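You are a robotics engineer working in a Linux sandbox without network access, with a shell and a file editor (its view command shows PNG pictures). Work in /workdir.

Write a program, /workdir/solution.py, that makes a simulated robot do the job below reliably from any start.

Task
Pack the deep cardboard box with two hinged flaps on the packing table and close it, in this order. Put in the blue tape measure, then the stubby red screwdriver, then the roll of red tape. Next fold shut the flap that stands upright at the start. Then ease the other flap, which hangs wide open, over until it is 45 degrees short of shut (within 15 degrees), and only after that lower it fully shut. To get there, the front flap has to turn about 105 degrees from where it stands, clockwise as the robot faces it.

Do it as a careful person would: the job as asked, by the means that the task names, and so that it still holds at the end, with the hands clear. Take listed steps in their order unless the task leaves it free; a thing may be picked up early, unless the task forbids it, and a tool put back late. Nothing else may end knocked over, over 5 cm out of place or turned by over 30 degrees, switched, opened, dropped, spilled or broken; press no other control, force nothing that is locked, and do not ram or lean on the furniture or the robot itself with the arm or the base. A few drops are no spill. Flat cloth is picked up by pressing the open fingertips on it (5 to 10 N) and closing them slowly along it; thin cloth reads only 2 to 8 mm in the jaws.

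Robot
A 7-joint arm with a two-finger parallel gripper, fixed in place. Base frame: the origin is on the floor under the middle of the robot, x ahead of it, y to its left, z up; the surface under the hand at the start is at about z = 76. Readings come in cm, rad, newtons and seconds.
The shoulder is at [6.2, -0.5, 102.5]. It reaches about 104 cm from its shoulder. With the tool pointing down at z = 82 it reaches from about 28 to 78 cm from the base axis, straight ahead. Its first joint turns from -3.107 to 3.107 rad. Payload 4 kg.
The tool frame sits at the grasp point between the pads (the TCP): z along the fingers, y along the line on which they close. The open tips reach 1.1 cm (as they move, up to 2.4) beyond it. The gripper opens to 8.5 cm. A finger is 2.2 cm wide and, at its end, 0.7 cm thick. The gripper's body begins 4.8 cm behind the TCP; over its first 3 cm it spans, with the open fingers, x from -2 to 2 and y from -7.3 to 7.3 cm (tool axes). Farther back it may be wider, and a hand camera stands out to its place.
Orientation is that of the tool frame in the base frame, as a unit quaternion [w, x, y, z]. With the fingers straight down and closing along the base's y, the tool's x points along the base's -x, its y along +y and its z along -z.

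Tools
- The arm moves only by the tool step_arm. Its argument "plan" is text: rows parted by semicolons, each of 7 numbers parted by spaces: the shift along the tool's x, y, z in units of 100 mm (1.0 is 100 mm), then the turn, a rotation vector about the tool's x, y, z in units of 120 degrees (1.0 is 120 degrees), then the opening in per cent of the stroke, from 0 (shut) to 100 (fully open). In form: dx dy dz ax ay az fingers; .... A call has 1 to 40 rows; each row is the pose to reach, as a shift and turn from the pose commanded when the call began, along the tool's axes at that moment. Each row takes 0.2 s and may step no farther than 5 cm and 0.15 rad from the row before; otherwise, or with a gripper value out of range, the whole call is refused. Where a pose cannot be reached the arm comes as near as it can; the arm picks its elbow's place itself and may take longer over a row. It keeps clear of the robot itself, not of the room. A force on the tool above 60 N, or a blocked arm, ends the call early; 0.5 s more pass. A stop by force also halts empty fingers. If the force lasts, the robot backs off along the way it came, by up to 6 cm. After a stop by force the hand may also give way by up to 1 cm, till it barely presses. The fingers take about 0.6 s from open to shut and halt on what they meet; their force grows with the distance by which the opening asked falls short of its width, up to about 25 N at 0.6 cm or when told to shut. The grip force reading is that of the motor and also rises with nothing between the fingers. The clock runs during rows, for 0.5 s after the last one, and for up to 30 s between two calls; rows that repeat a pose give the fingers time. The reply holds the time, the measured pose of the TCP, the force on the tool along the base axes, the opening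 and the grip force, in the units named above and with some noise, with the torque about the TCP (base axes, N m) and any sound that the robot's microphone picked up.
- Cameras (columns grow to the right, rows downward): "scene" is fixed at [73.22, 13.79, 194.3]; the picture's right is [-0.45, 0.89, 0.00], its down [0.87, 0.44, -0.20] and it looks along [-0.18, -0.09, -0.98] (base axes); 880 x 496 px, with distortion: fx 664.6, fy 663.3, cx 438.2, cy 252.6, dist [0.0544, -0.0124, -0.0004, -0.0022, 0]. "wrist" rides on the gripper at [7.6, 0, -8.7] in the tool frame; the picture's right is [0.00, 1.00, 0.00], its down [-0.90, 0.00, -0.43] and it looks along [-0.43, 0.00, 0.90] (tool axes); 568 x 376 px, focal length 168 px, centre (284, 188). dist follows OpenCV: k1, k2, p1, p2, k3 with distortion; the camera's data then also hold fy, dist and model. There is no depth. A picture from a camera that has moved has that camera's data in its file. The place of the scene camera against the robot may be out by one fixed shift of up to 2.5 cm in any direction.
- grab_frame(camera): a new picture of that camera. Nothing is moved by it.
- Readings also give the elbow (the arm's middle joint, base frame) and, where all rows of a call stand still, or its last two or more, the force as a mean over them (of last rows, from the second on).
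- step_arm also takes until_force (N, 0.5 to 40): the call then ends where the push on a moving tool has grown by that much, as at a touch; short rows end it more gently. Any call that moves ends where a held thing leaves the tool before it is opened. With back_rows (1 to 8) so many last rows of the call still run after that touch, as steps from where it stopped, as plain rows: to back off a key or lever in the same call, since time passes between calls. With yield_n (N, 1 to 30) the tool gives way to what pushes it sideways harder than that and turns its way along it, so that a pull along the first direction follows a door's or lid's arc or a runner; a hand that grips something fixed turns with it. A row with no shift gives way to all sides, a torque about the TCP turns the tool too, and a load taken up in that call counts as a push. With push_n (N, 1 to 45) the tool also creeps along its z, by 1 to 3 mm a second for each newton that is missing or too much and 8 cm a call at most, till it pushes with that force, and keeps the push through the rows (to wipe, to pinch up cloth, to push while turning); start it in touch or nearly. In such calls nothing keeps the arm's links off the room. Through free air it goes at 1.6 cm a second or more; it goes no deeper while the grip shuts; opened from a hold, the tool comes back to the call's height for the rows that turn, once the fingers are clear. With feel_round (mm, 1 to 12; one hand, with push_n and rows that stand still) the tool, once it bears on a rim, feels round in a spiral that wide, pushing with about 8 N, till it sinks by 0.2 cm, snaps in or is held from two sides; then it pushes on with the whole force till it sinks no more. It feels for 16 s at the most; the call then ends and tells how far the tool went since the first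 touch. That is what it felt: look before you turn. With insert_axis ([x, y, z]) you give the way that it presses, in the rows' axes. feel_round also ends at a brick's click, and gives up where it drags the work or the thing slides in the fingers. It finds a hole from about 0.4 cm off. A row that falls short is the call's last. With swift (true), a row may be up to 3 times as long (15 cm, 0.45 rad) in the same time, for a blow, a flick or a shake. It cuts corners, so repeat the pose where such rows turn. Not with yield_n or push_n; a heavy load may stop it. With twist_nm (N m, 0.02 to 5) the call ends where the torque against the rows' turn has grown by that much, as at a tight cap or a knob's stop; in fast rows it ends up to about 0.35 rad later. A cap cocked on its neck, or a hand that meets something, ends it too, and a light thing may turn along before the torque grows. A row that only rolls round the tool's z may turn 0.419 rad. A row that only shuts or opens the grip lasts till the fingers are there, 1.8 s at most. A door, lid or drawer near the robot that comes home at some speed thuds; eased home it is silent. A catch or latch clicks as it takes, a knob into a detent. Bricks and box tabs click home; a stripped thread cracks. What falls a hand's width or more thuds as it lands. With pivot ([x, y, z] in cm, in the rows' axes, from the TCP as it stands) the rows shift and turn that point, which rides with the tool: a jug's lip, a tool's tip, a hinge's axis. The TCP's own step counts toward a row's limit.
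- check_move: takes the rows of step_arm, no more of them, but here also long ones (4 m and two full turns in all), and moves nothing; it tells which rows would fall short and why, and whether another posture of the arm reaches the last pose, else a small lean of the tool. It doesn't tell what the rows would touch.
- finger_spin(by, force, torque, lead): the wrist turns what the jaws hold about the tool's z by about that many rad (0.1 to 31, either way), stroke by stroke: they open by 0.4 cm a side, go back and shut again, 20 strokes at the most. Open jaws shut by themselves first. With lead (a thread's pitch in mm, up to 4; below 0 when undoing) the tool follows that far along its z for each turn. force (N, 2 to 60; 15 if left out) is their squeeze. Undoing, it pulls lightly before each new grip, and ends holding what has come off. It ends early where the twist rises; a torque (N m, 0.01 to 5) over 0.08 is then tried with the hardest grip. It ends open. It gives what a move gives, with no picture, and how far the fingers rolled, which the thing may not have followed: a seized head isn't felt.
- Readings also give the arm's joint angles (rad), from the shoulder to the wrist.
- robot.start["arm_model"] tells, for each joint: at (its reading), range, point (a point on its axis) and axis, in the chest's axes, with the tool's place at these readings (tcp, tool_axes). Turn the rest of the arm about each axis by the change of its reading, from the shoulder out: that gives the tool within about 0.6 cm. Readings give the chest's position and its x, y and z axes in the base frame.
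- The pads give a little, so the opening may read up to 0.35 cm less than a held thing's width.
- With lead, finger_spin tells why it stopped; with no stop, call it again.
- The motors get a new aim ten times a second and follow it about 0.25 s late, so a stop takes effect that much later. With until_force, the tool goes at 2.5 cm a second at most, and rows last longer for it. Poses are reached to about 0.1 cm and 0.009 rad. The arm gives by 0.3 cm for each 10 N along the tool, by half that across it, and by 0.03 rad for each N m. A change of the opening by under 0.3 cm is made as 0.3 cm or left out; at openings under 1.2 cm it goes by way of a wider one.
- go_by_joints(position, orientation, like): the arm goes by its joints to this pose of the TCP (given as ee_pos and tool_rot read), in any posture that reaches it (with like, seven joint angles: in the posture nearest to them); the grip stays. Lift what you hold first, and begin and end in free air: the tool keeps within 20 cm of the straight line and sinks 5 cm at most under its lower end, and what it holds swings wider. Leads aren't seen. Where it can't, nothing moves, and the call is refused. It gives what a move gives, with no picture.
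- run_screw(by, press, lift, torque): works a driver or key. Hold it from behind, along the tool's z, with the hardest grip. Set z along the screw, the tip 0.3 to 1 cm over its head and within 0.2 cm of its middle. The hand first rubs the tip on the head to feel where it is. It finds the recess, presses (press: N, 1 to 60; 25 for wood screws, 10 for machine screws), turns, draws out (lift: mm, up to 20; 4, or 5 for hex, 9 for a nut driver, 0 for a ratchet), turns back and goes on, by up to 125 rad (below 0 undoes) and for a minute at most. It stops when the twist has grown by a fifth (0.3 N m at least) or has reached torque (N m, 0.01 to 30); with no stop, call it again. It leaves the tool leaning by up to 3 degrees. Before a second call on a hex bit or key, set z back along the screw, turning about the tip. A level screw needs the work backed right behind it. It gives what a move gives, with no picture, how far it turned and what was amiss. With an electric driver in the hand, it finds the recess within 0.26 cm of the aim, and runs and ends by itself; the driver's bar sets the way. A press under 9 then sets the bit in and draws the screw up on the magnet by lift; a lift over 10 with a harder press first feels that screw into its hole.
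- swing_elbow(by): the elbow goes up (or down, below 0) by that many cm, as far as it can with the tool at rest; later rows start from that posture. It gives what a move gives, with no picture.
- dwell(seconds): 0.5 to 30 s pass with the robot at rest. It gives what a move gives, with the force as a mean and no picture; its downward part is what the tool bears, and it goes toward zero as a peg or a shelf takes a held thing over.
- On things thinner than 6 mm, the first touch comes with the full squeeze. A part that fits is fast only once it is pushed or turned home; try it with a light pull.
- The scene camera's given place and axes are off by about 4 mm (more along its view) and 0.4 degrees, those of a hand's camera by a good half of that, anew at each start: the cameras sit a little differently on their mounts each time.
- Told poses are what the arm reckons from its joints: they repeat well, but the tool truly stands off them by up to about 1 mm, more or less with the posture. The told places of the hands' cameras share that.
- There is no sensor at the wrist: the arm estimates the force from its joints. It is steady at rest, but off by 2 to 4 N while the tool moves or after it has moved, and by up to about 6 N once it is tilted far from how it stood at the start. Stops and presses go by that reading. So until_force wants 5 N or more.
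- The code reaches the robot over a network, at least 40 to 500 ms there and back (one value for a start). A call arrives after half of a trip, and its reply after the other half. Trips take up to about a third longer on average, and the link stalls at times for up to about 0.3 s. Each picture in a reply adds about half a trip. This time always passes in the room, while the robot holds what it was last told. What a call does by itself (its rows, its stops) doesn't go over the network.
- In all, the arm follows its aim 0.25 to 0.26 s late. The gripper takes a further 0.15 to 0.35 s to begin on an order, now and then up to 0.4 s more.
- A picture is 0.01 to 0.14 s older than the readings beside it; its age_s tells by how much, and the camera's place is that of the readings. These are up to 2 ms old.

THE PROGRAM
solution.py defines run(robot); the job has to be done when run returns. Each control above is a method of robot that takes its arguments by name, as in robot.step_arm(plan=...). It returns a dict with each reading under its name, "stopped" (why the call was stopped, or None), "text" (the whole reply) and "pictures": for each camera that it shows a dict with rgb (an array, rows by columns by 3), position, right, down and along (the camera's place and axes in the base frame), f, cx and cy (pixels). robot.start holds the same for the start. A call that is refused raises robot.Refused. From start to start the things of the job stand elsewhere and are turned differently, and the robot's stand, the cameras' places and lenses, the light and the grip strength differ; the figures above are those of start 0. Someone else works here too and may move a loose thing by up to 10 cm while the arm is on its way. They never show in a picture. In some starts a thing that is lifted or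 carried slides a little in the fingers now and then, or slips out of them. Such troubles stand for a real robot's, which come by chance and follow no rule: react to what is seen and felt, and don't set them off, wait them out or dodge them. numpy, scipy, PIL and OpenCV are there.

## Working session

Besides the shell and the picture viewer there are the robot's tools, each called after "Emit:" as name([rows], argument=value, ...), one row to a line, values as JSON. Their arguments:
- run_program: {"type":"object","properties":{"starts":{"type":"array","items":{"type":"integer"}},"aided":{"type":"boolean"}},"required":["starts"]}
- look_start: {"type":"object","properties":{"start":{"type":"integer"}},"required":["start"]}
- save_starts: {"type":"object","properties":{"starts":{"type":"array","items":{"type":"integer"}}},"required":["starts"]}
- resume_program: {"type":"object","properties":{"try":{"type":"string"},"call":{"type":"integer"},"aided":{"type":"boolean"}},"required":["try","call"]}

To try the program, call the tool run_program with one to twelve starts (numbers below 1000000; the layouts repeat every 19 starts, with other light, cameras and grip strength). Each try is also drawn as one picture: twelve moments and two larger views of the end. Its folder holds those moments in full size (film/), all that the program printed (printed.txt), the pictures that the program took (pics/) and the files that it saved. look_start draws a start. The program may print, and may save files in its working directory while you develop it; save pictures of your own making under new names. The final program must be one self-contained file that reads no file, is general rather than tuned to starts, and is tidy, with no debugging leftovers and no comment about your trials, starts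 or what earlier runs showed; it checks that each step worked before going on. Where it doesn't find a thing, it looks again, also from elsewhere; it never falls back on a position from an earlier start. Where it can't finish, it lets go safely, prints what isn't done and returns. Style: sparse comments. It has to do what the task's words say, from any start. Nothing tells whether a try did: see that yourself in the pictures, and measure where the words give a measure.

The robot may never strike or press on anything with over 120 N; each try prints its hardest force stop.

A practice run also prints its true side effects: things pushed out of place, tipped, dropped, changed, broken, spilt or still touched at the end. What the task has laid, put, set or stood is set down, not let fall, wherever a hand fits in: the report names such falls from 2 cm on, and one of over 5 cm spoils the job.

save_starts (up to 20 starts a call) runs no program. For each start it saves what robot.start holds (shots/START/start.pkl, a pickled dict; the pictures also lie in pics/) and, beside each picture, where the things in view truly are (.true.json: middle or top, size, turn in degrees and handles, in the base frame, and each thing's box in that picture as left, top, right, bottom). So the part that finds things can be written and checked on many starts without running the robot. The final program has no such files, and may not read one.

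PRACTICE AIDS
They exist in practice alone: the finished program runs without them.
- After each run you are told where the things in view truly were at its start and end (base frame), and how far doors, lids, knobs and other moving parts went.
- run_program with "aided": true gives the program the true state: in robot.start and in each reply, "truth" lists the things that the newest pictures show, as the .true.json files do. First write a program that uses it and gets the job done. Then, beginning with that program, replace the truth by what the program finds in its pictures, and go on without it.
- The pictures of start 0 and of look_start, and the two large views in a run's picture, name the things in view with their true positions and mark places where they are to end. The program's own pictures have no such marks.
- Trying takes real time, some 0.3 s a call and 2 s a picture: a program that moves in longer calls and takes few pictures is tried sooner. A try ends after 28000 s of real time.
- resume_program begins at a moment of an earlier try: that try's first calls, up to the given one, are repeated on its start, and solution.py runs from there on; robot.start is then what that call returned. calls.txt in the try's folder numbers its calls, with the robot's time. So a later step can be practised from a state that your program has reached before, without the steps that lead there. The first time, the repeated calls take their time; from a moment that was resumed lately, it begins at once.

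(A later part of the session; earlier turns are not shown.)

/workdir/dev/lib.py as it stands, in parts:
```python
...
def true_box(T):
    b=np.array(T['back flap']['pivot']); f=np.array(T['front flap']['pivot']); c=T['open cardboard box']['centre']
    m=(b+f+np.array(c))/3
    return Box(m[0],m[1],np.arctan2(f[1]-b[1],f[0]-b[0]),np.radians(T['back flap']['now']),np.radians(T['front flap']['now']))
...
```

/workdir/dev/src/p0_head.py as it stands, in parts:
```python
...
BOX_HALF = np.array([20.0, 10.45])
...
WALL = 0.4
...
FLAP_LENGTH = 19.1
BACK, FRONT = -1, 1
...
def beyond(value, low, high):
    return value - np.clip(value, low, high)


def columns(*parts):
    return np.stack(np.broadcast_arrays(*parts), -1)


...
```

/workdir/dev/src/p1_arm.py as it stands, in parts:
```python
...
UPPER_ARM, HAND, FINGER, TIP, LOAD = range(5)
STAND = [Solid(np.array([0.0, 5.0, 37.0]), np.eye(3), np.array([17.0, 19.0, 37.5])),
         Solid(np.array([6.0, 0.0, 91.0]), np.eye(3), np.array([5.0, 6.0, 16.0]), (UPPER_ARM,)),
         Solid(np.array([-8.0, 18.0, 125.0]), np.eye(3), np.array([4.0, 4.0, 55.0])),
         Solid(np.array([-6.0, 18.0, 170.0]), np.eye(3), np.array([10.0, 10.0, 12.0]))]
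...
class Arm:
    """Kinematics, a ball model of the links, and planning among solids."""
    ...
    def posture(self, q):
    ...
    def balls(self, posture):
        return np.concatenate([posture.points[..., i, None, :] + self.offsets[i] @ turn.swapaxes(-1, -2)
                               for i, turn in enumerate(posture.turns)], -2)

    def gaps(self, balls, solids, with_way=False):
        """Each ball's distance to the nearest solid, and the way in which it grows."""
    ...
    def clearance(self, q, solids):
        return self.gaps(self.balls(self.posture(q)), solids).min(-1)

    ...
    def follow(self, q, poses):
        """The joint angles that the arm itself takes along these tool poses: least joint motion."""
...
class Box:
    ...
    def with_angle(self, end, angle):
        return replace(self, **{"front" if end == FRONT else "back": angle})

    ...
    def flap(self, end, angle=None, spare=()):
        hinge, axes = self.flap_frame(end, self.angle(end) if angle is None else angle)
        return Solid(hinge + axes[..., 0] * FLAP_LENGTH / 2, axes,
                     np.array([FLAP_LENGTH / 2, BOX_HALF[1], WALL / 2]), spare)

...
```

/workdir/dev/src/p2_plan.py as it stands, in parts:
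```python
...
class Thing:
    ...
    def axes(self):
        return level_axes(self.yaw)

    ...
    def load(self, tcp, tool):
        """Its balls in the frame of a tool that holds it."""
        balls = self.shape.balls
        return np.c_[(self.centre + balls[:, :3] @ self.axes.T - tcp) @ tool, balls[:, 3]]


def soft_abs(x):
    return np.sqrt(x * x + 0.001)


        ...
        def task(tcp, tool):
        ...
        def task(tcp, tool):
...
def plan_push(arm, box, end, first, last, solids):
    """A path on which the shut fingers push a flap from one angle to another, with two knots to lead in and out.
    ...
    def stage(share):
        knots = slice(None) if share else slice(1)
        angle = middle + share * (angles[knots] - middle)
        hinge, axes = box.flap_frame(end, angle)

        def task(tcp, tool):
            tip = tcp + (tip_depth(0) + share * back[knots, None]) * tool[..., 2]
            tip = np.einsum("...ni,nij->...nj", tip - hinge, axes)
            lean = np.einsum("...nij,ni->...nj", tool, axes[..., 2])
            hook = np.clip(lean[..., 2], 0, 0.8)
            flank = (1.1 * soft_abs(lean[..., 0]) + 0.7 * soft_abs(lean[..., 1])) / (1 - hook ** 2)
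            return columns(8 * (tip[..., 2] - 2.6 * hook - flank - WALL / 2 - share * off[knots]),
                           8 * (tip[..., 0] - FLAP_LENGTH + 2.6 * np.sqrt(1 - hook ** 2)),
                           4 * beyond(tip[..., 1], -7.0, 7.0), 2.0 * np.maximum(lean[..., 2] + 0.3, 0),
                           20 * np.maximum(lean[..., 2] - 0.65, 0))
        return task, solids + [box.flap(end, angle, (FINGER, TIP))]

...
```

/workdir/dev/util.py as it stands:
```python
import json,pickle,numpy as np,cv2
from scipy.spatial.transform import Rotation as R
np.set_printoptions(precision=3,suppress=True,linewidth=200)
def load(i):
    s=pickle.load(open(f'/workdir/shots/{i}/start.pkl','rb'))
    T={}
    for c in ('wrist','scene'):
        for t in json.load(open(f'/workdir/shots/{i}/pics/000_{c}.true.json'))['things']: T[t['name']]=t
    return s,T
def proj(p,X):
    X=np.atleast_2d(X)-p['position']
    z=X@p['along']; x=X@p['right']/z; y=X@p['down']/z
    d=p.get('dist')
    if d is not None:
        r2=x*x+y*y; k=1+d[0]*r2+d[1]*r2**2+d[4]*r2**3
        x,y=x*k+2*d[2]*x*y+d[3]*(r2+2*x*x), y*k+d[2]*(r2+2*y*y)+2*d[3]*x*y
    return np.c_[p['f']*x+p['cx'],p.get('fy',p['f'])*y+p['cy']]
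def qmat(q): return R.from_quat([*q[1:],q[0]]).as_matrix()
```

```bash
cd /workdir/dev; export OMP_NUM_THREADS=1; grep -B3 -A1 thud ../runs/011_start2/dev.txt | cut -c1-200; cat > t_push.py <<'E'
from lib import *
import time,sys
_bp=best_path
last={}
def best_path(arm,paths,cost,task,solids,least):
    r=_bp(arm,paths,cost,task,solids,least)
    now=arm.posture(paths); last['n']=int(((np.abs(task(now.tcp,now.tool)[...,:3]).max((1,2))<1.5)&(arm.clearance(paths,solids).min(1)>=least)).sum())
    if r is not None:
        now=arm.posture(r); f=arm.follow(r[0],zip(now.tcp,now.tool))
        last['s']='%d g%.1f c%3.0f q%.2f d%.2f'%(last['n'],arm.clearance(r,solids).min(),cost.min(),np.abs(r[:,3]).min(),np.abs(f-r).max())
    else: last['s']='FAIL c%3.0f'%cost.min()
    return r
for i in map(int,sys.argv[1:]):
    s,T=load(i); arm=Arm(s); box=true_box(T)
    for end,a,b in ((BACK,93,0),(FRONT,153,45),(FRONT,48,0)):
        o=[]; t0=time.time()
        for k in range(4):
            p=plan_push(arm,box,end,np.radians(a),np.radians(b),STAND); o.append(last['s'])
        box=box.with_angle(end,np.radians(b))
        print(i,a,' | '.join(o),'t%.1f'%((time.time()-t0)/4))
E
(python t_push.py 0 1 2 3 4 5 6 7 8 9 > /tmp/o1 &  python t_push.py 10 11 12 13 14 15 16 17 18 > /tmp/o2; wait); cat /tmp/o1 /tmp/o2
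```

```text
best_path gap 2.57
  #108 go_b t267.6 [68.5, 18.35, 123.63] F[-0.2, -1.8, -0.6] w0.00 g24 dq 0.03 
  #109 step t272.0 [69.61, 9.5, 108.49] F[-0.9, 0.3, 1.9] w0.00 g24 
  #110 step t274.9 [69.23, 8.98, 106.05] F[-0.7, -0.5, -1.1] w0.00 g23 heard: thud
  #111 step t276.7 [70.43, 11.02, 112.8] F[-0.2, -0.2, 0.8] w0.00 g24 Traceback (most recent call last):
  File "/workdir/dev/t_push.py", line 18, in <module>
    p=plan_push(arm,box,end,np.radians(a),np.radians(b),STAND); o.append(last['s'])
                                                                         ~~~~^^^^^
KeyError: 's'
Traceback (most recent call last):
  File "/workdir/dev/t_push.py", line 18, in <module>
    p=plan_push(arm,box,end,np.radians(a),np.radians(b),STAND); o.append(last['s'])
                                                                         ~~~~^^^^^
KeyError: 's'
```

```bash
cd /workdir/dev; export OMP_NUM_THREADS=1; sed -i 's/^for i in map/import lib; lib.best_path=best_path\nfor i in map/' t_push.py
(python t_push.py 0 1 2 3 4 5 6 7 8 9 > /tmp/o1 &  python t_push.py 10 11 12 13 14 15 16 17 18 > /tmp/o2; wait); cat /tmp/o1 /tmp/o2
```

```text
0 93 8 g1.8 c  3 q0.57 d0.01 | 8 g1.8 c  3 q0.30 d0.00 | 8 g2.1 c  1 q0.54 d0.00 | 7 g2.0 c  2 q0.37 d0.00 t0.6
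0 153 8 g2.3 c  1 q0.82 d0.00 | 8 g2.3 c  1 q1.07 d0.00 | 8 g2.2 c  1 q0.81 d0.00 | 8 g2.3 c  1 q0.97 d0.00 t0.6
0 48 8 g2.9 c  0 q0.88 d0.00 | 8 g2.6 c  0 q0.40 d0.00 | 8 g2.4 c  0 q1.22 d0.00 | 8 g2.6 c  0 q1.04 d0.00 t0.4
1 93 8 g2.2 c  1 q0.90 d0.00 | 8 g2.1 c  1 q1.12 d0.01 | 8 g2.0 c  1 q1.25 d0.00 | 8 g2.0 c  1 q1.10 d0.01 t0.6
1 153 7 g2.3 c  1 q0.70 d0.00 | 7 g2.4 c  1 q0.79 d0.00 | 8 g2.4 c  1 q0.87 d0.00 | 7 g2.4 c  1 q0.80 d0.00 t0.6
1 48 8 g2.5 c  0 q1.25 d0.00 | 8 g2.6 c  0 q0.70 d0.00 | 8 g2.4 c  0 q0.96 d0.00 | 8 g2.4 c  0 q1.14 d0.00 t0.4
2 93 7 g1.9 c  1 q0.51 d0.00 | 8 g1.9 c  2 q0.81 d0.00 | 8 g2.1 c  1 q0.58 d0.00 | 7 g1.9 c  2 q0.82 d0.00 t0.6
2 153 8 g2.3 c  1 q0.86 d0.00 | 8 g2.4 c  1 q0.60 d0.00 | 8 g2.4 c  1 q0.59 d0.00 | 8 g2.3 c  1 q0.77 d0.00 t0.6
2 48 8 g2.5 c  0 q0.69 d0.00 | 8 g2.6 c  0 q0.42 d0.00 | 8 g2.4 c  0 q1.23 d0.00 | 8 g2.6 c  0 q1.05 d0.00 t0.4
3 93 5 g1.6 c  3 q0.30 d0.01 | 3 g1.5 c  4 q0.45 d0.01 | 2 g1.5 c  6 q0.58 d0.01 | 5 g1.6 c  3 q0.30 d0.01 t0.6
3 153 8 g2.4 c  1 q0.84 d0.00 | 8 g2.4 c  1 q1.12 d0.00 | 8 g2.2 c  1 q1.42 d0.00 | 8 g2.4 c  1 q0.54 d0.00 t0.6
3 48 8 g2.6 c  0 q1.13 d0.00 | 8 g2.5 c  0 q0.70 d0.00 | 8 g3.3 c  0 q0.84 d0.00 | 8 g2.6 c  0 q0.96 d0.00 t0.4
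4 93 2 g0.9 c 29 q0.25 d0.00 | 1 g0.9 c 29 q0.25 d0.00 | FAIL c 33 | 1 g0.9 c 29 q0.25 d0.00 t0.5
4 153 8 g2.3 c  1 q1.27 d0.00 | 8 g2.4 c  1 q1.04 d0.00 | 8 g2.3 c  1 q0.77 d0.00 | 7 g2.3 c  1 q1.27 d0.00 t0.6
4 48 8 g2.7 c  0 q1.09 d0.00 | 8 g2.5 c  0 q1.12 d0.00 | 8 g2.5 c  0 q0.81 d0.00 | 8 g2.6 c  0 q0.91 d0.00 t0.4
5 93 8 g2.2 c  0 q0.99 d0.00 | 8 g2.2 c  0 q0.95 d0.00 | 8 g2.2 c  1 q0.76 d0.00 | 8 g2.1 c  1 q0.56 d0.00 t0.6
5 153 8 g2.3 c  1 q0.36 d0.00 | 8 g2.4 c  1 q0.56 d0.00 | 8 g2.4 c  1 q0.40 d0.00 | 8 g2.2 c  1 q0.42 d0.00 t0.6
5 48 8 g2.4 c  0 q1.06 d0.00 | 8 g2.5 c  0 q1.09 d0.00 | 8 g2.6 c  0 q0.80 d0.00 | 8 g2.3 c  0 q0.94 d0.00 t0.4
6 93 8 g2.3 c  1 q1.62 d0.01 | 8 g2.3 c  1 q1.37 d0.01 | 8 g2.3 c  1 q1.52 d0.01 | 8 g2.2 c  1 q1.54 d0.01 t0.6
6 153 8 g1.1 c 29 q0.26 d0.01 | 7 g1.1 c 27 q0.26 d0.01 | 6 g1.1 c 31 q0.26 d0.01 | 7 g1.1 c 27 q0.26 d0.01 t0.6
6 48 8 g2.2 c  0 q0.82 d0.00 | 8 g2.4 c  0 q0.57 d0.00 | 8 g2.2 c  0 q0.82 d0.00 | 8 g2.3 c  0 q0.62 d0.00 t0.4
7 93 8 g2.2 c  1 q0.82 d0.00 | 8 g2.2 c  0 q0.72 d0.00 | 8 g2.2 c  1 q0.33 d0.00 | 8 g2.4 c  0 q0.63 d0.00 t0.6
7 153 8 g2.3 c  1 q0.30 d0.00 | 8 g2.4 c  1 q0.30 d0.00 | 7 g2.3 c  1 q0.32 d0.00 | 8 g2.4 c  1 q0.47 d0.00 t0.6
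7 48 8 g2.4 c  0 q1.10 d0.00 | 8 g2.5 c  0 q1.05 d0.00 | 8 g2.6 c  0 q0.82 d0.00 | 8 g2.4 c  0 q0.93 d0.00 t0.4
8 93 7 g2.0 c  1 q0.77 d0.00 | 8 g2.3 c  0 q0.32 d0.00 | 8 g2.2 c  1 q0.80 d0.00 | 8 g1.7 c  2 q0.97 d0.00 t0.6
8 153 8 g2.4 c  1 q0.30 d0.00 | 8 g2.4 c  1 q0.30 d0.00 | 8 g2.4 c  1 q0.30 d0.00 | 8 g2.4 c  1 q0.39 d0.00 t0.6
8 48 8 g2.5 c  0 q0.30 d0.00 | 8 g2.6 c  0 q0.38 d0.00 | 8 g2.6 c  0 q0.30 d0.00 | 8 g2.2 c  0 q0.79 d0.00 t0.4
9 93 8 g2.1 c  1 q0.71 d0.00 | 8 g2.2 c  1 q0.66 d0.00 | 8 g2.0 c  1 q0.90 d0.00 | 8 g2.2 c  0 q0.30 d0.00 t0.5
9 153 8 g2.4 c  1 q0.30 d0.00 | 8 g2.4 c  1 q0.30 d0.00 | 8 g2.4 c  1 q0.30 d0.00 | 8 g2.4 c  1 q0.30 d0.00 t0.6
9 48 8 g2.3 c  0 q0.79 d0.00 | 8 g2.6 c  0 q0.44 d0.00 | 8 g2.6 c  0 q0.30 d0.00 | 8 g2.2 c  0 q1.07 d0.00 t0.4
10 93 8 g2.2 c  0 q1.00 d0.00 | 8 g2.4 c  0 q0.98 d0.00 | 8 g2.2 c  1 q1.00 d0.00 | 8 g2.3 c  0 q1.16 d0.00 t0.6
10 153 8 g2.3 c  1 q0.66 d0.00 | 8 g2.2 c  1 q0.53 d0.00 | 8 g2.4 c  1 q0.57 d0.00 | 8 g2.3 c  1 q0.59 d0.00 t0.6
10 48 8 g2.7 c  0 q0.97 d0.00 | 8 g2.6 c  0 q0.80 d0.00 | 8 g2.7 c  0 q0.51 d0.00 | 8 g2.3 c  0 q1.09 d0.00 t0.4
11 93 8 g2.0 c  1 q0.40 d0.00 | 8 g2.3 c  1 q0.36 d0.00 | 8 g2.2 c  1 q0.60 d0.00 | 8 g2.1 c  1 q0.92 d0.00 t0.6
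11 153 8 g2.3 c  1 q0.41 d0.00 | 7 g2.3 c  1 q0.30 d0.00 | 8 g2.3 c  1 q0.30 d0.00 | 8 g2.4 c  1 q0.30 d0.00 t0.7
11 48 8 g2.5 c  0 q0.77 d0.00 | 8 g2.6 c  0 q0.41 d0.00 | 8 g2.6 c  0 q0.30 d0.00 | 8 g2.2 c  0 q0.88 d0.00 t0.4
12 93 8 g2.1 c  1 q0.71 d0.00 | 8 g2.2 c  1 q0.78 d0.00 | 8 g2.3 c  1 q0.61 d0.00 | 8 g2.3 c  0 q0.58 d0.00 t0.6
12 153 8 g2.4 c  1 q0.76 d0.00 | 8 g2.3 c  1 q0.32 d0.00 | 8 g2.4 c  1 q0.31 d0.00 | 8 g2.4 c  1 q0.30 d0.00 t0.6
12 48 8 g2.9 c  0 q0.60 d0.00 | 8 g2.3 c  0 q0.66 d0.00 | 8 g3.0 c  0 q0.30 d0.00 | 8 g2.3 c  0 q1.26 d0.00 t0.4
13 93 FAIL c 65 | FAIL c 66 | FAIL c 65 | FAIL c 67 t0.5
13 153 6 g1.3 c  7 q1.56 d0.03 | 7 g1.6 c  8 q1.57 d0.03 | 5 g1.1 c 13 q2.15 d0.00 | 8 g1.5 c  5 q1.58 d0.00 t0.6
13 48 8 g2.5 c  0 q1.12 d0.00 | 8 g2.7 c  0 q1.29 d0.00 | 8 g2.5 c  0 q0.99 d0.00 | 8 g3.0 c  0 q1.07 d0.00 t0.4
14 93 FAIL c 69 | FAIL c 70 | FAIL c 70 | FAIL c 65 t0.5
14 153 8 g1.9 c  2 q1.57 d0.01 | 8 g1.7 c  4 q2.10 d0.02 | 8 g1.8 c  4 q1.94 d0.02 | 8 g1.8 c  3 q1.86 d0.03 t0.6
14 48 8 g3.2 c  0 q1.14 d0.00 | 8 g2.6 c  0 q0.82 d0.00 | 8 g3.3 c  0 q0.97 d0.00 | 8 g2.6 c  0 q1.08 d0.00 t0.4
15 93 8 g2.2 c  0 q0.84 d0.00 | 8 g1.9 c  1 q0.79 d0.00 | 8 g2.4 c  0 q0.71 d0.00 | 8 g2.2 c  0 q1.01 d0.00 t0.5
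15 153 8 g1.9 c  4 q0.30 d0.00 | 8 g1.9 c  4 q0.30 d0.00 | 8 g1.9 c  4 q0.30 d0.00 | 8 g1.9 c  4 q0.30 d0.00 t0.6
15 48 8 g2.3 c  0 q0.56 d0.00 | 8 g2.0 c  0 q0.41 d0.00 | 8 g2.0 c  0 q0.30 d0.00 | 8 g2.0 c  0 q0.84 d0.00 t0.4
16 93 8 g2.3 c  0 q0.75 d0.00 | 8 g2.3 c  0 q0.93 d0.00 | 8 g2.1 c  0 q0.64 d0.00 | 8 g2.3 c  0 q1.15 d0.00 t0.5
16 153 8 g1.7 c  6 q0.29 d0.00 | 8 g1.7 c  7 q0.29 d0.00 | 8 g1.7 c  7 q0.29 d0.00 | 8 g1.7 c  7 q0.28 d0.00 t0.6
16 48 8 g2.3 c  0 q0.58 d0.00 | 8 g2.1 c  0 q0.52 d0.00 | 8 g2.1 c  0 q0.62 d0.00 | 8 g2.0 c  0 q0.63 d0.00 t0.4
17 93 5 g1.5 c  5 q0.31 d0.01 | 7 g1.4 c  7 q0.51 d0.00 | 6 g1.6 c  3 q0.30 d0.00 | 7 g1.5 c  5 q0.34 d0.00 t0.5
17 153 8 g2.4 c  1 q0.56 d0.00 | 8 g2.4 c  1 q0.53 d0.00 | 8 g2.3 c  1 q0.91 d0.00 | 8 g2.0 c  2 q0.38 d0.00 t0.6
17 48 8 g2.5 c  0 q0.95 d0.00 | 8 g2.5 c  0 q0.63 d0.00 | 8 g2.4 c  0 q1.18 d0.00 | 8 g2.6 c  0 q1.05 d0.00 t0.4
18 93 8 g2.2 c  0 q0.86 d0.00 | 8 g2.3 c  0 q0.56 d0.00 | 8 g2.4 c  0 q0.88 d0.00 | 8 g1.8 c  1 q1.40 d0.00 t0.5
18 153 8 g2.3 c  1 q0.38 d0.00 | 8 g2.3 c  1 q0.35 d0.00 | 8 g2.4 c  1 q0.31 d0.00 | 8 g2.3 c  1 q0.40 d0.00 t0.6
18 48 8 g2.4 c  0 q0.84 d0.00 | 8 g2.2 c  0 q0.56 d0.00 | 8 g2.6 c  0 q0.30 d0.00 | 8 g2.3 c  0 q0.73 d0.00 t0.4
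```

```bash
cd /workdir/dev; export OMP_NUM_THREADS=1; cat > t_push2.py <<'E'
from lib import *
import lib,sys
_bp=best_path
def best_path(arm,paths,cost,task,solids,least):
    i=cost.argmin(); now=arm.posture(paths[i:i+1])
    B=arm.balls(now)
    G=np.array([arm.gaps(B,[s])[0] for s in solids])
    m=task(now.tcp,now.tool)[0]
    print(cost.round())
    for k in range(paths.shape[1]):
        s,b=np.unravel_index(G[:,k].argmin(),G[:,k].shape)
        print(m[k].round(1),paths[i,k].round(2),now.tcp[0,k].round(),now.tool[0,k,:,2].round(2),'solid',s,'ball',b,arm.link[b],'%.1f'%G[s,k,b])
    return _bp(arm,paths,cost,task,solids,least)
lib.best_path=best_path
for i in map(int,sys.argv[1:]):
    s,T=load(i); arm=Arm(s); box=true_box(T)
    plan_push(arm,box,BACK,np.radians(93),0,STAND)
print(arm.low,arm.high)
E
python t_push2.py 13 14 4
```

```text
[72. 88. 75. 67. 65. 71. 73. 82.]
[-0.  -0.   0.   1.8  0. ] [ 0.12  0.8   0.03  0.29 -0.42  1.36 -2.8 ] [ 81.  21. 125.] [ 0.56  0.44 -0.7 ] solid 7 ball 50 6 2.7
[0.7 0.9 0.1 1.9 0. ] [ 0.1   0.84  0.1   0.26 -0.37  1.36 -2.93] [ 83.  15. 122.] [ 0.59  0.32 -0.74] solid 7 ball 65 6 0.4
[-0.9  1.   0.   1.8  0. ] [ 0.19  0.82  0.13  0.22 -0.21  1.47 -2.05] [ 81.  16. 122.] [ 0.57  0.19 -0.8 ] solid 7 ball 67 6 0.4
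[-0.4  0.8  0.   1.4  0. ] [ 0.23  0.79  0.16  0.24 -0.17  1.55 -2.08] [ 78.  16. 122.] [ 0.52  0.13 -0.84] solid 7 ball 67 6 0.7
[-0.1  0.6  0.   1.   0. ] [ 0.23  0.77  0.17  0.25 -0.19  1.64 -2.28] [ 75.  16. 122.] [ 0.45  0.14 -0.88] solid 7 ball 67 6 1.0
[0.  0.3 0.1 0.5 0. ] [ 0.23  0.72  0.17  0.35 -0.21  1.67 -2.43] [ 72.  16. 121.] [ 0.38  0.15 -0.91] solid 7 ball 67 6 1.4
[0.  0.1 0.1 0.1 0. ] [ 0.25  0.65  0.18  0.5  -0.22  1.63 -2.55] [ 70.  16. 120.] [ 0.33  0.15 -0.93] solid 7 ball 67 6 1.8
[0. 0. 0. 0. 0.] [ 0.28  0.59  0.19  0.66 -0.21  1.57 -2.62] [ 67.  16. 118.] [ 0.3   0.15 -0.94] solid 7 ball 67 6 2.2
[0. 0. 0. 0. 0.] [ 0.3   0.55  0.19  0.78 -0.22  1.52 -2.67] [ 65.  17. 116.] [ 0.26  0.16 -0.95] solid 7 ball 67 6 2.6
[ 0. -0.  0.  0.  0.] [ 0.32  0.53  0.19  0.88 -0.22  1.49 -2.69] [ 64.  17. 114.] [ 0.22  0.16 -0.96] solid 7 ball 67 6 3.1
[-0. -0.  0.  0.  0.] [ 0.33  0.54  0.19  0.94 -0.22  1.47 -2.71] [ 63.  17. 112.] [ 0.17  0.16 -0.97] solid 7 ball 67 6 3.4
[-0. -0.  0.  0.  0.] [ 0.33  0.55  0.19  1.   -0.23  1.45 -2.72] [ 62.  17. 109.] [ 0.13  0.15 -0.98] solid 7 ball 67 6 3.7
[0. 0. 0. 0. 0.] [ 0.33  0.58  0.19  1.03 -0.23  1.43 -2.72] [ 62.  17. 106.] [ 0.09  0.14 -0.99] solid 7 ball 52 6 3.9
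[0. 0. 0. 0. 0.] [ 0.33  0.55  0.19  1.03 -0.24  1.43 -2.72] [ 62.  17. 108.] [ 0.12  0.16 -0.98] solid 7 ball 52 6 5.9
[-0. -0.  0.  0.  0.] [ 0.34  0.47  0.18  1.01 -0.25  1.44 -2.73] [ 61.  19. 113.] [ 0.19  0.21 -0.96] solid 5 ball 1 2 9.4
[69. 72. 69. 71. 82. 82. 75. 72.]
[-0.   0.   0.   1.8  0. ] [ 0.87  0.83 -0.45  0.29  0.85  1.34  2.72] [ 62.  55. 125.] [ 0.7   0.26 -0.67] solid 7 ball 65 6 2.4
[ 0.8  0.9 -0.1  1.9  0.2] [ 0.92  0.87 -0.53  0.26  0.79  1.35  2.88] [ 57.  62. 122.] [ 0.58  0.37 -0.72] solid 7 ball 50 6 0.4
[-0.9  1.2 -0.2  1.9  0. ] [ 0.88  0.87 -0.56  0.18  0.67  1.47  2.11] [ 56.  59. 122.] [ 0.47  0.4  -0.79] solid 7 ball 52 6 0.3
[-0.4  0.9 -0.   1.5  0. ] [ 0.84  0.83 -0.59  0.22  0.64  1.55  2.14] [ 54.  56. 122.] [ 0.41  0.37 -0.83] solid 7 ball 52 6 0.6
[-0.1  0.6 -0.   1.   0. ] [ 0.82  0.8  -0.61  0.25  0.63  1.63  2.29] [ 53.  54. 122.] [ 0.37  0.32 -0.87] solid 7 ball 52 6 1.0
[ 0.   0.3 -0.2  0.5  0. ] [ 0.8   0.78 -0.62  0.28  0.62  1.71  2.41] [ 51.  51. 121.] [ 0.32  0.26 -0.91] solid 7 ball 52 6 1.4
[ 0.   0.1 -0.1  0.1  0. ] [ 0.8   0.78 -0.62  0.31  0.64  1.77  2.5 ] [ 50.  49. 120.] [ 0.29  0.19 -0.94] solid 7 ball 52 6 1.8
[0. 0. 0. 0. 0.] [ 0.8   0.77 -0.61  0.36  0.66  1.82  2.56] [ 49.  47. 118.] [ 0.28  0.1  -0.95] solid 7 ball 52 6 2.3
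[ 0. -0.  0.  0.  0.] [ 0.79  0.77 -0.59  0.43  0.68  1.84  2.59] [ 49.  45. 116.] [ 0.27  0.01 -0.96] solid 7 ball 52 6 2.9
[ 0. -0.  0.  0.  0.] [ 0.79  0.77 -0.58  0.51  0.7   1.85  2.6 ] [ 49.  44. 114.] [ 0.26 -0.08 -0.96] solid 5 ball 2 2 2.9
[ 0. -0.  0.  0.  0.] [ 0.8   0.78 -0.57  0.58  0.71  1.86  2.61] [ 48.  43. 111.] [ 0.25 -0.16 -0.96] solid 5 ball 2 2 2.8
[ 0. -0.  0.  0.  0.] [ 0.82  0.8  -0.56  0.65  0.73  1.85  2.61] [ 46.  43. 109.] [ 0.24 -0.22 -0.95] solid 5 ball 2 2 2.6
[ 0.  0. -0.  0.  0.] [ 0.84  0.84 -0.55  0.69  0.75  1.84  2.61] [ 46.  43. 106.] [ 0.24 -0.27 -0.93] solid 5 ball 2 2 2.3
[ 0. -0.  0.  0.  0.] [ 0.83  0.81 -0.55  0.67  0.74  1.85  2.61] [ 46.  43. 108.] [ 0.25 -0.25 -0.94] solid 5 ball 2 2 2.6
[-0. -0.  0.  0.  0.] [ 0.81  0.74 -0.55  0.63  0.75  1.85  2.61] [ 47.  42. 113.] [ 0.31 -0.18 -0.93] solid 5 ball 2 2 3.7
[ 80.  91.  30. 110.  29. 114. 117.  89.]
[-0.  -0.   0.   0.6  0. ] [ 0.62  1.36  0.32  0.3   1.58  1.37 -0.53] [ 87.  19. 117.] [ 0.66 -0.69  0.29] solid 7 ball 66 6 3.2
[ 0.1 -0.  -0.3  0.6  0. ] [ 0.6   1.36  0.33  0.28  1.59  1.34 -0.5 ] [ 88.  17. 119.] [ 0.66 -0.69  0.31] solid 7 ball 64 6 1.5
[ 0.2 -0.  -1.4  0.5  0. ] [ 0.6   1.31  0.26  0.25  1.5   1.4  -0.61] [ 86.  16. 119.] [ 0.64 -0.75  0.18] solid 7 ball 66 6 0.9
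[ 0.2 -0.  -1.2  0.4  0. ] [ 0.6   1.27  0.23  0.26  1.46  1.47 -0.69] [ 85.  14. 119.] [ 0.59 -0.8   0.11] solid 7 ball 66 6 1.0
[ 0.2  0.  -1.   0.3  0. ] [ 0.59  1.24  0.19  0.26  1.42  1.53 -0.74] [ 83.  13. 119.] [ 0.55 -0.84  0.03] solid 7 ball 66 6 1.1
[ 0.2  0.  -0.7  0.1  0. ] [ 0.58  1.19  0.15  0.27  1.36  1.59 -0.76] [ 81.  11. 119.] [ 0.5  -0.86 -0.08] solid 7 ball 66 6 1.2
[ 0.2  0.  -0.4  0.   0. ] [ 0.55  1.14  0.08  0.28  1.28  1.65 -0.74] [ 79.   9. 118.] [ 0.45 -0.86 -0.23] solid 7 ball 64 6 1.4
[ 0.1  0.  -0.2  0.   0. ] [ 0.5   1.07  0.    0.29  1.18  1.69 -0.69] [ 78.   7. 117.] [ 0.41 -0.83 -0.39] solid 7 ball 64 6 1.7
[ 0.  0. -0.  0.  0.] [ 0.45  1.03 -0.07  0.3   1.1   1.73 -0.67] [ 77.   6. 115.] [ 0.35 -0.78 -0.52] solid 7 ball 64 6 2.2
[ 0. -0. -0.  0.  0.] [ 0.41  1.03 -0.11  0.3   1.04  1.77 -0.65] [ 76.   4. 113.] [ 0.29 -0.74 -0.6 ] solid 7 ball 51 6 2.5
[ 0. -0. -0.  0.  0.] [ 0.37  1.03 -0.14  0.31  0.99  1.79 -0.64] [ 75.   4. 111.] [ 0.24 -0.71 -0.67] solid 7 ball 49 6 2.5
[ 0. -0. -0.  0.  0.] [ 0.33  1.04 -0.18  0.31  0.95  1.81 -0.64] [ 74.   3. 109.] [ 0.19 -0.67 -0.72] solid 7 ball 49 6 2.4
[ 0. -0. -0.  0.  0.] [ 0.3   1.06 -0.21  0.32  0.91  1.81 -0.64] [ 74.   3. 106.] [ 0.15 -0.63 -0.76] solid 7 ball 49 6 2.1
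[ 0.  -0.  -0.1  0.   0. ] [ 0.33  1.05 -0.17  0.33  0.95  1.81 -0.64] [ 74.   3. 108.] [ 0.17 -0.68 -0.71] solid 7 ball 49 6 3.8
[-0.  0.  0.  0.  0.] [ 0.37  1.01 -0.16  0.31  0.98  1.79 -0.64] [ 75.   4. 112.] [ 0.25 -0.69 -0.68] solid 7 ball 49 6 7.7
[-2.984 -2.129 -2.984  0.105 -2.984 -1.972 -2.984] [2.984 2.129 2.984 2.461 2.984 1.972 2.984]
```

```bash
cd /workdir/dev; export OMP_NUM_THREADS=1; cp -r src src_v1; python - <<'E'
s=open('src/p2_plan.py').read()
a=s.index("            hook = np.clip(lean[..., 2], 0, 0.8)"); b=s.index("        return task, solids + [box.flap(end, angle, (FINGER, TIP))]")
s=s[:a]+'''            way = np.einsum("...ni,nij->...nj", tool[..., 2], axes)
            hook = np.clip(way[..., 2], 0, 0.8)
            flank = (1.1 * soft_abs(lean[..., 0]) + 0.7 * soft_abs(lean[..., 1])) / (1 - hook ** 2)
            inset = columns(FLAP_LENGTH - tip[..., 0], BOX_HALF[1] - tip[..., 1], BOX_HALF[1] + tip[..., 1])
            inward = columns(-way[..., 0], -way[..., 1], way[..., 1])
            overhang = (inset / np.maximum(inward, 0.1)).min(-1)
            return columns(8 * (tip[..., 2] - hook * overhang - flank - WALL / 2 - share * off[knots]),
                           8 * beyond(tip[..., 0], 12.0, FLAP_LENGTH - 2.4 + 1.3 * hook),
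                           8 * beyond(tip[..., 1], -8.0 - 1.3 * hook, 8.0 + 1.3 * hook),
                           0.4 * (tip[..., 0] - FLAP_LENGTH + 2.6), 0.5 * beyond(tip[..., 1], -6.5, 6.5),
                           2.0 * np.maximum(way[..., 2] + 0.3, 0), 20 * np.maximum(way[..., 2] - 0.65, 0))
'''+s[b:]
s=s.replace('''            lean = np.einsum("...nij,ni->...nj", tool, axes[..., 2])
            way = np.einsum("...ni,nij->...nj", tool[..., 2], axes)
''','''            side_x, side_y, way = np.einsum("...nik,nij->k...nj", tool, axes)
''').replace("soft_abs(lean[..., 0]) + 0.7 * soft_abs(lean[..., 1])) / (1 - hook","soft_abs(side_x[..., 2]) + 0.7 * soft_abs(side_y[..., 2])) / (1 - hook")
open('src/p2_plan.py','w').write(s)
E
python t_push2.py 13 4;  (python t_push.py 3 4 6 13 14 15  > /tmp/o1 &  python t_push.py 16 17 23 25 32 33 > /tmp/o2; wait); cat /tmp/o1 /tmp/o2
```

```text
[43. 56. 49. 40. 51. 41. 53. 50.]
[-0.   0.   0.   0.1  0.   1.8  0. ] [ 0.07  0.8  -0.15  0.28 -0.2   1.36  0.22] [ 81.  17. 125.] [ 0.58  0.38 -0.72] solid 7 ball 64 6 2.6
[0.3 0.3 0.  0.4 1.1 1.8 0. ] [ 0.    0.86 -0.16  0.24 -0.24  1.38  0.11] [ 83.  13. 122.] [ 0.57  0.38 -0.73] solid 7 ball 51 6 0.8
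[-0.4  1.1  0.   0.5  0.2  1.8  0. ] [ 0.17  0.82 -0.04  0.23 -0.03  1.45  0.45] [ 81.  16. 123.] [ 0.58  0.17 -0.79] solid 7 ball 51 6 0.8
[-0.1  0.5  0.   0.3  0.1  1.5  0. ] [ 0.2   0.77 -0.02  0.26 -0.01  1.52  0.46] [ 78.  16. 123.] [ 0.53  0.14 -0.84] solid 7 ball 51 6 1.2
[-0.   0.3  0.   0.2  0.   1.   0. ] [ 0.22  0.75 -0.02  0.29 -0.    1.61  0.44] [ 75.  16. 122.] [ 0.46  0.12 -0.88] solid 7 ball 51 6 1.5
[0.  0.2 0.  0.1 0.  0.5 0. ] [ 0.22  0.73 -0.02  0.32 -0.01  1.68  0.39] [ 72.  16. 121.] [ 0.38  0.12 -0.92] solid 7 ball 51 6 1.6
[0.  0.  0.  0.1 0.  0.1 0. ] [ 0.22  0.69 -0.02  0.42 -0.02  1.68  0.34] [ 69.  16. 120.] [ 0.33  0.11 -0.94] solid 7 ball 51 6 2.0
[0.  0.  0.  0.1 0.  0.  0. ] [ 0.24  0.65 -0.02  0.52 -0.02  1.68  0.29] [ 67.  17. 119.] [ 0.27  0.11 -0.96] solid 7 ball 51 6 2.5
[0. 0. 0. 0. 0. 0. 0.] [ 0.25  0.64 -0.02  0.6  -0.03  1.67  0.26] [ 65.  17. 116.] [ 0.21  0.1  -0.97] solid 7 ball 51 6 2.8
[ 0.  0.  0. -0.  0.  0.  0.] [ 0.27  0.63 -0.03  0.68 -0.03  1.66  0.23] [ 64.  18. 114.] [ 0.16  0.09 -0.98] solid 7 ball 51 6 3.2
[ 0.  0.  0. -0.  0.  0.  0.] [ 0.28  0.64 -0.03  0.74 -0.03  1.64  0.21] [ 63.  18. 112.] [ 0.1   0.08 -0.99] solid 7 ball 51 6 3.6
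[-0.  0.  0. -0.  0.  0.  0.] [ 0.28  0.66 -0.02  0.79 -0.03  1.63  0.2 ] [ 62.  18. 109.] [ 0.05  0.06 -1.  ] solid 7 ball 51 6 3.9
[0. 0. 0. 0. 0. 0. 0.] [ 0.28  0.69 -0.02  0.83 -0.03  1.61  0.19] [ 62.  18. 106.] [ 0.01  0.04 -1.  ] solid 7 ball 66 6 4.0
[0. 0. 0. 0. 0. 0. 0.] [ 0.28  0.65 -0.02  0.83 -0.03  1.6   0.18] [ 62.  18. 108.] [ 0.05  0.06 -1.  ] solid 7 ball 66 6 6.0
[-0.  0.  0. -0.  0.  0.  0.] [ 0.3   0.57 -0.03  0.81 -0.04  1.61  0.18] [ 61.  19. 113.] [ 0.13  0.1  -0.99] solid 5 ball 2 2 8.2
[52. 43. 10.  9. 47. 46. 10. 46.]
[-0.   0.   0.  -0.   0.   0.6  0. ] [ 0.65  1.35  0.42  0.3   1.45  1.36 -0.62] [ 86.  19. 117.] [ 0.67 -0.7   0.27] solid 7 ball 66 6 3.9
[ 0.   0.   0.  -0.  -0.7  0.6  0. ] [ 0.63  1.34  0.42  0.29  1.45  1.34 -0.62] [ 87.  18. 119.] [ 0.67 -0.7   0.26] solid 7 ball 64 6 2.0
[ 0.1  0.  -0.2 -0.1 -0.8  0.5  0. ] [ 0.63  1.29  0.36  0.29  1.38  1.39 -0.67] [ 86.  17. 119.] [ 0.64 -0.75  0.16] solid 7 ball 66 6 1.6
[ 0.1  0.  -0.1 -0.  -0.8  0.4  0. ] [ 0.63  1.25  0.34  0.29  1.34  1.46 -0.7 ] [ 84.  15. 119.] [ 0.6  -0.8   0.09] solid 7 ball 66 6 1.7
[ 0.   0.  -0.1  0.  -0.8  0.3  0. ] [ 0.62  1.21  0.3   0.29  1.29  1.52 -0.73] [ 82.  13. 119.] [ 0.55 -0.84  0.01] solid 7 ball 66 6 1.8
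[ 0.   0.  -0.   0.  -0.8  0.1  0. ] [ 0.6   1.17  0.26  0.3   1.23  1.58 -0.74] [ 80.  11. 119.] [ 0.5  -0.86 -0.09] solid 7 ball 66 6 2.0
[ 0.   0.   0.   0.  -0.7  0.   0. ] [ 0.58  1.13  0.21  0.3   1.17  1.64 -0.75] [ 79.  10. 118.] [ 0.45 -0.87 -0.22] solid 7 ball 64 6 2.1
[ 0.   0.   0.   0.  -0.6  0.   0. ] [ 0.54  1.08  0.14  0.3   1.08  1.69 -0.74] [ 77.   8. 117.] [ 0.4  -0.84 -0.37] solid 7 ball 64 6 2.0
[ 0.   0.   0.   0.  -0.3  0.   0. ] [ 0.47  1.03  0.07  0.3   0.99  1.72 -0.74] [ 77.   6. 115.] [ 0.35 -0.78 -0.52] solid 7 ball 64 6 2.1
[ 0.  0.  0.  0. -0.  0.  0.] [ 0.41  1.02  0.02  0.3   0.91  1.74 -0.75] [ 76.   4. 113.] [ 0.3  -0.73 -0.62] solid 7 ball 66 6 2.5
[ 0.  0.  0. -0.  0.  0.  0.] [ 0.37  1.02 -0.02  0.31  0.86  1.76 -0.77] [ 75.   3. 111.] [ 0.25 -0.69 -0.68] solid 7 ball 49 6 2.6
[ 0.  0.  0. -0.  0.  0.  0.] [ 0.33  1.03 -0.06  0.32  0.81  1.77 -0.78] [ 75.   2. 109.] [ 0.2  -0.65 -0.74] solid 7 ball 49 6 2.6
[ 0.  0.  0. -0. -0.  0.  0.] [ 0.3   1.04 -0.09  0.33  0.77  1.78 -0.79] [ 75.   2. 106.] [ 0.16 -0.61 -0.78] solid 7 ball 49 6 2.3
[ 0.  0.  0. -0.  0.  0.  0.] [ 0.3   1.02 -0.08  0.33  0.78  1.77 -0.78] [ 75.   2. 108.] [ 0.18 -0.61 -0.77] solid 7 ball 49 6 4.3
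[-0.  0.  0.  0.  0.  0.  0.] [ 0.32  0.96 -0.08  0.3   0.79  1.76 -0.78] [ 75.   3. 112.] [ 0.26 -0.59 -0.76] solid 7 ball 49 6 8.7
[-2.984 -2.129 -2.984  0.105 -2.984 -1.972 -2.984] [2.984 2.129 2.984 2.461 2.984 1.972 2.984]
3 93 8 g2.1 c  3 q0.30 d0.00 | 8 g2.1 c  2 q0.30 d0.00 | 8 g0.8 c 13 q0.30 d0.00 | 8 g0.9 c 17 q0.29 d0.00 t0.6
3 153 8 g2.2 c  1 q0.98 d0.00 | 8 g2.3 c  1 q1.09 d0.00 | 8 g2.3 c  1 q1.21 d0.00 | 8 g2.3 c  1 q0.85 d0.00 t0.7
3 48 8 g2.6 c  0 q1.13 d0.00 | 8 g2.6 c  0 q0.98 d0.00 | 8 g2.6 c  0 q1.28 d0.00 | 8 g2.5 c  0 q1.55 d0.00 t0.4
4 93 8 g1.6 c  9 q0.29 d0.00 | 4 g1.6 c  9 q0.29 d0.00 | 4 g1.6 c 11 q0.30 d0.02 | 5 g1.6 c  9 q0.29 d0.00 t0.6
4 153 8 g2.1 c  1 q0.85 d0.00 | 8 g2.2 c  1 q1.00 d0.00 | 8 g2.3 c  1 q1.07 d0.00 | 8 g2.3 c  1 q0.97 d0.00 t0.6
4 48 8 g2.7 c  0 q1.28 d0.00 | 8 g2.7 c  0 q0.96 d0.00 | 8 g2.5 c  0 q1.28 d0.00 | 8 g2.6 c  0 q0.92 d0.00 t0.4
6 93 8 g2.3 c  0 q1.63 d0.00 | 8 g2.2 c  1 q1.39 d0.01 | 8 g2.3 c  0 q1.58 d0.00 | 8 g2.2 c  0 q1.53 d0.01 t0.6
6 153 7 g1.7 c 13 q0.29 d0.01 | 8 g1.7 c 12 q0.29 d0.01 | 8 g1.7 c 13 q0.29 d0.01 | 8 g1.7 c 13 q0.29 d0.01 t0.7
6 48 8 g2.4 c  0 q0.57 d0.00 | 8 g2.5 c  0 q0.62 d0.00 | 8 g2.4 c  0 q0.83 d0.00 | 8 g2.3 c  0 q1.01 d0.00 t0.4
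13 93 4 g0.8 c 40 q0.23 d0.00 | 6 g0.8 c 39 q0.23 d0.00 | 7 g0.7 c 39 q0.22 d0.00 | 4 g0.8 c 39 q0.23 d0.00 t0.6
13 153 8 g1.7 c  4 q1.58 d0.00 | 8 g1.7 c  4 q1.58 d0.01 | 8 g1.7 c  4 q1.51 d0.01 | 8 g1.7 c  4 q1.55 d0.01 t0.7
13 48 8 g2.7 c  0 q1.11 d0.00 | 8 g2.8 c  0 q0.74 d0.00 | 8 g2.6 c  0 q1.04 d0.00 | 8 g2.8 c  0 q1.15 d0.00 t0.4
14 93 3 g0.7 c 40 q0.24 d0.00 | 5 g0.8 c 42 q0.22 d0.00 | 5 g0.7 c 42 q0.23 d0.00 | 6 g0.7 c 41 q0.23 d0.00 t0.6
14 153 8 g2.0 c  2 q1.87 d0.02 | 8 g1.9 c  2 q1.72 d0.02 | 8 g1.9 c  3 q1.48 d0.02 | 8 g2.0 c  3 q1.43 d0.01 t0.7
14 48 8 g2.8 c  0 q1.23 d0.00 | 8 g2.7 c  0 q1.15 d0.00 | 8 g2.6 c  0 q0.77 d0.00 | 8 g2.7 c  0 q1.00 d0.00 t0.5
15 93 8 g2.1 c  0 q0.82 d0.00 | 8 g2.3 c  0 q0.94 d0.00 | 8 g2.1 c  0 q0.55 d0.00 | 8 g2.2 c  0 q0.74 d0.00 t0.6
15 153 8 g2.1 c  4 q0.30 d0.00 | 8 g2.1 c  4 q0.30 d0.00 | 8 g2.1 c  5 q0.30 d0.00 | 8 g2.1 c  4 q0.30 d0.00 t0.7
15 48 8 g2.5 c  0 q0.30 d0.00 | 8 g2.3 c  0 q0.48 d0.00 | 8 g2.4 c  0 q0.30 d0.00 | 8 g2.0 c  0 q0.46 d0.00 t0.4
16 93 8 g2.3 c  0 q1.12 d0.00 | 8 g2.3 c  0 q0.90 d0.00 | 8 g2.3 c  0 q0.59 d0.00 | 8 g2.3 c  0 q1.11 d0.00 t0.6
16 153 8 g2.0 c  5 q0.30 d0.00 | 8 g2.0 c  6 q0.30 d0.00 | 8 g2.0 c  6 q0.30 d0.00 | 8 g2.0 c  6 q0.30 d0.00 t0.7
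16 48 8 g2.5 c  0 q0.39 d0.00 | 8 g2.1 c  0 q0.35 d0.00 | 8 g2.2 c  0 q0.61 d0.00 | 8 g2.1 c  0 q0.62 d0.00 t0.4
17 93 7 g2.1 c  3 q0.30 d0.00 | 8 g2.1 c  4 q0.44 d0.00 | 8 g2.1 c  3 q0.30 d0.00 | 8 g2.1 c  4 q0.55 d0.01 t0.6
17 153 8 g2.3 c  1 q0.85 d0.00 | 8 g2.3 c  1 q0.55 d0.00 | 8 g2.3 c  1 q0.47 d0.00 | 8 g2.5 c  1 q0.81 d0.00 t0.7
17 48 8 g2.6 c  0 q0.94 d0.00 | 8 g2.8 c  0 q0.46 d0.00 | 8 g2.5 c  0 q1.13 d0.00 | 8 g2.5 c  0 q1.26 d0.00 t0.4
23 93 6 g1.6 c  9 q0.29 d0.00 | 4 g1.6 c  9 q0.29 d0.00 | 5 g1.6 c 11 q0.29 d0.01 | 5 g1.6 c  9 q0.29 d0.00 t0.6
23 153 8 g2.1 c  1 q0.85 d0.00 | 8 g2.2 c  1 q1.00 d0.00 | 8 g2.3 c  1 q1.07 d0.00 | 8 g2.3 c  1 q0.97 d0.00 t0.7
23 48 8 g2.7 c  0 q1.28 d0.00 | 8 g2.7 c  0 q0.96 d0.00 | 8 g2.5 c  0 q1.28 d0.00 | 8 g2.6 c  0 q0.92 d0.00 t0.4
25 93 8 g2.3 c  0 q1.63 d0.00 | 8 g2.2 c  1 q1.39 d0.01 | 8 g2.2 c  1 q1.48 d0.01 | 8 g2.2 c  0 q1.53 d0.01 t0.6
25 153 8 g1.7 c 13 q0.29 d0.01 | 8 g1.7 c 13 q0.29 d0.01 | 8 g1.6 c 14 q0.30 d0.01 | 8 g1.7 c 13 q0.29 d0.01 t0.7
25 48 8 g2.4 c  0 q0.57 d0.00 | 8 g2.4 c  0 q0.62 d0.00 | 8 g2.4 c  0 q0.83 d0.00 | 8 g2.3 c  0 q1.03 d0.00 t0.4
32 93 5 g0.8 c 39 q0.23 d0.00 | 7 g0.8 c 39 q0.23 d0.00 | 7 g0.7 c 39 q0.22 d0.00 | 4 g0.8 c 39 q0.23 d0.00 t0.6
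32 153 8 g1.7 c  4 q1.57 d0.01 | 8 g1.7 c  4 q1.58 d0.01 | 8 g1.7 c  4 q1.53 d0.01 | 8 g1.7 c  4 q1.55 d0.01 t0.7
32 48 8 g2.7 c  0 q1.11 d0.00 | 8 g2.8 c  0 q0.74 d0.00 | 8 g2.6 c  0 q1.04 d0.00 | 8 g2.8 c  0 q1.15 d0.00 t0.4
33 93 4 g0.7 c 41 q0.22 d0.01 | 5 g0.7 c 41 q0.24 d0.00 | 4 g0.7 c 40 q0.24 d0.01 | 5 g0.7 c 40 q0.24 d0.00 t0.6
33 153 8 g1.9 c  3 q1.44 d0.01 | 8 g2.0 c  2 q1.52 d0.02 | 8 g1.9 c  3 q1.48 d0.02 | 8 g1.8 c  3 q1.46 d0.01 t0.7
33 48 8 g2.8 c  0 q1.23 d0.00 | 8 g2.7 c  0 q1.15 d0.00 | 8 g2.6 c  0 q0.77 d0.00 | 8 g2.7 c  0 q1.00 d0.00 t0.4
```

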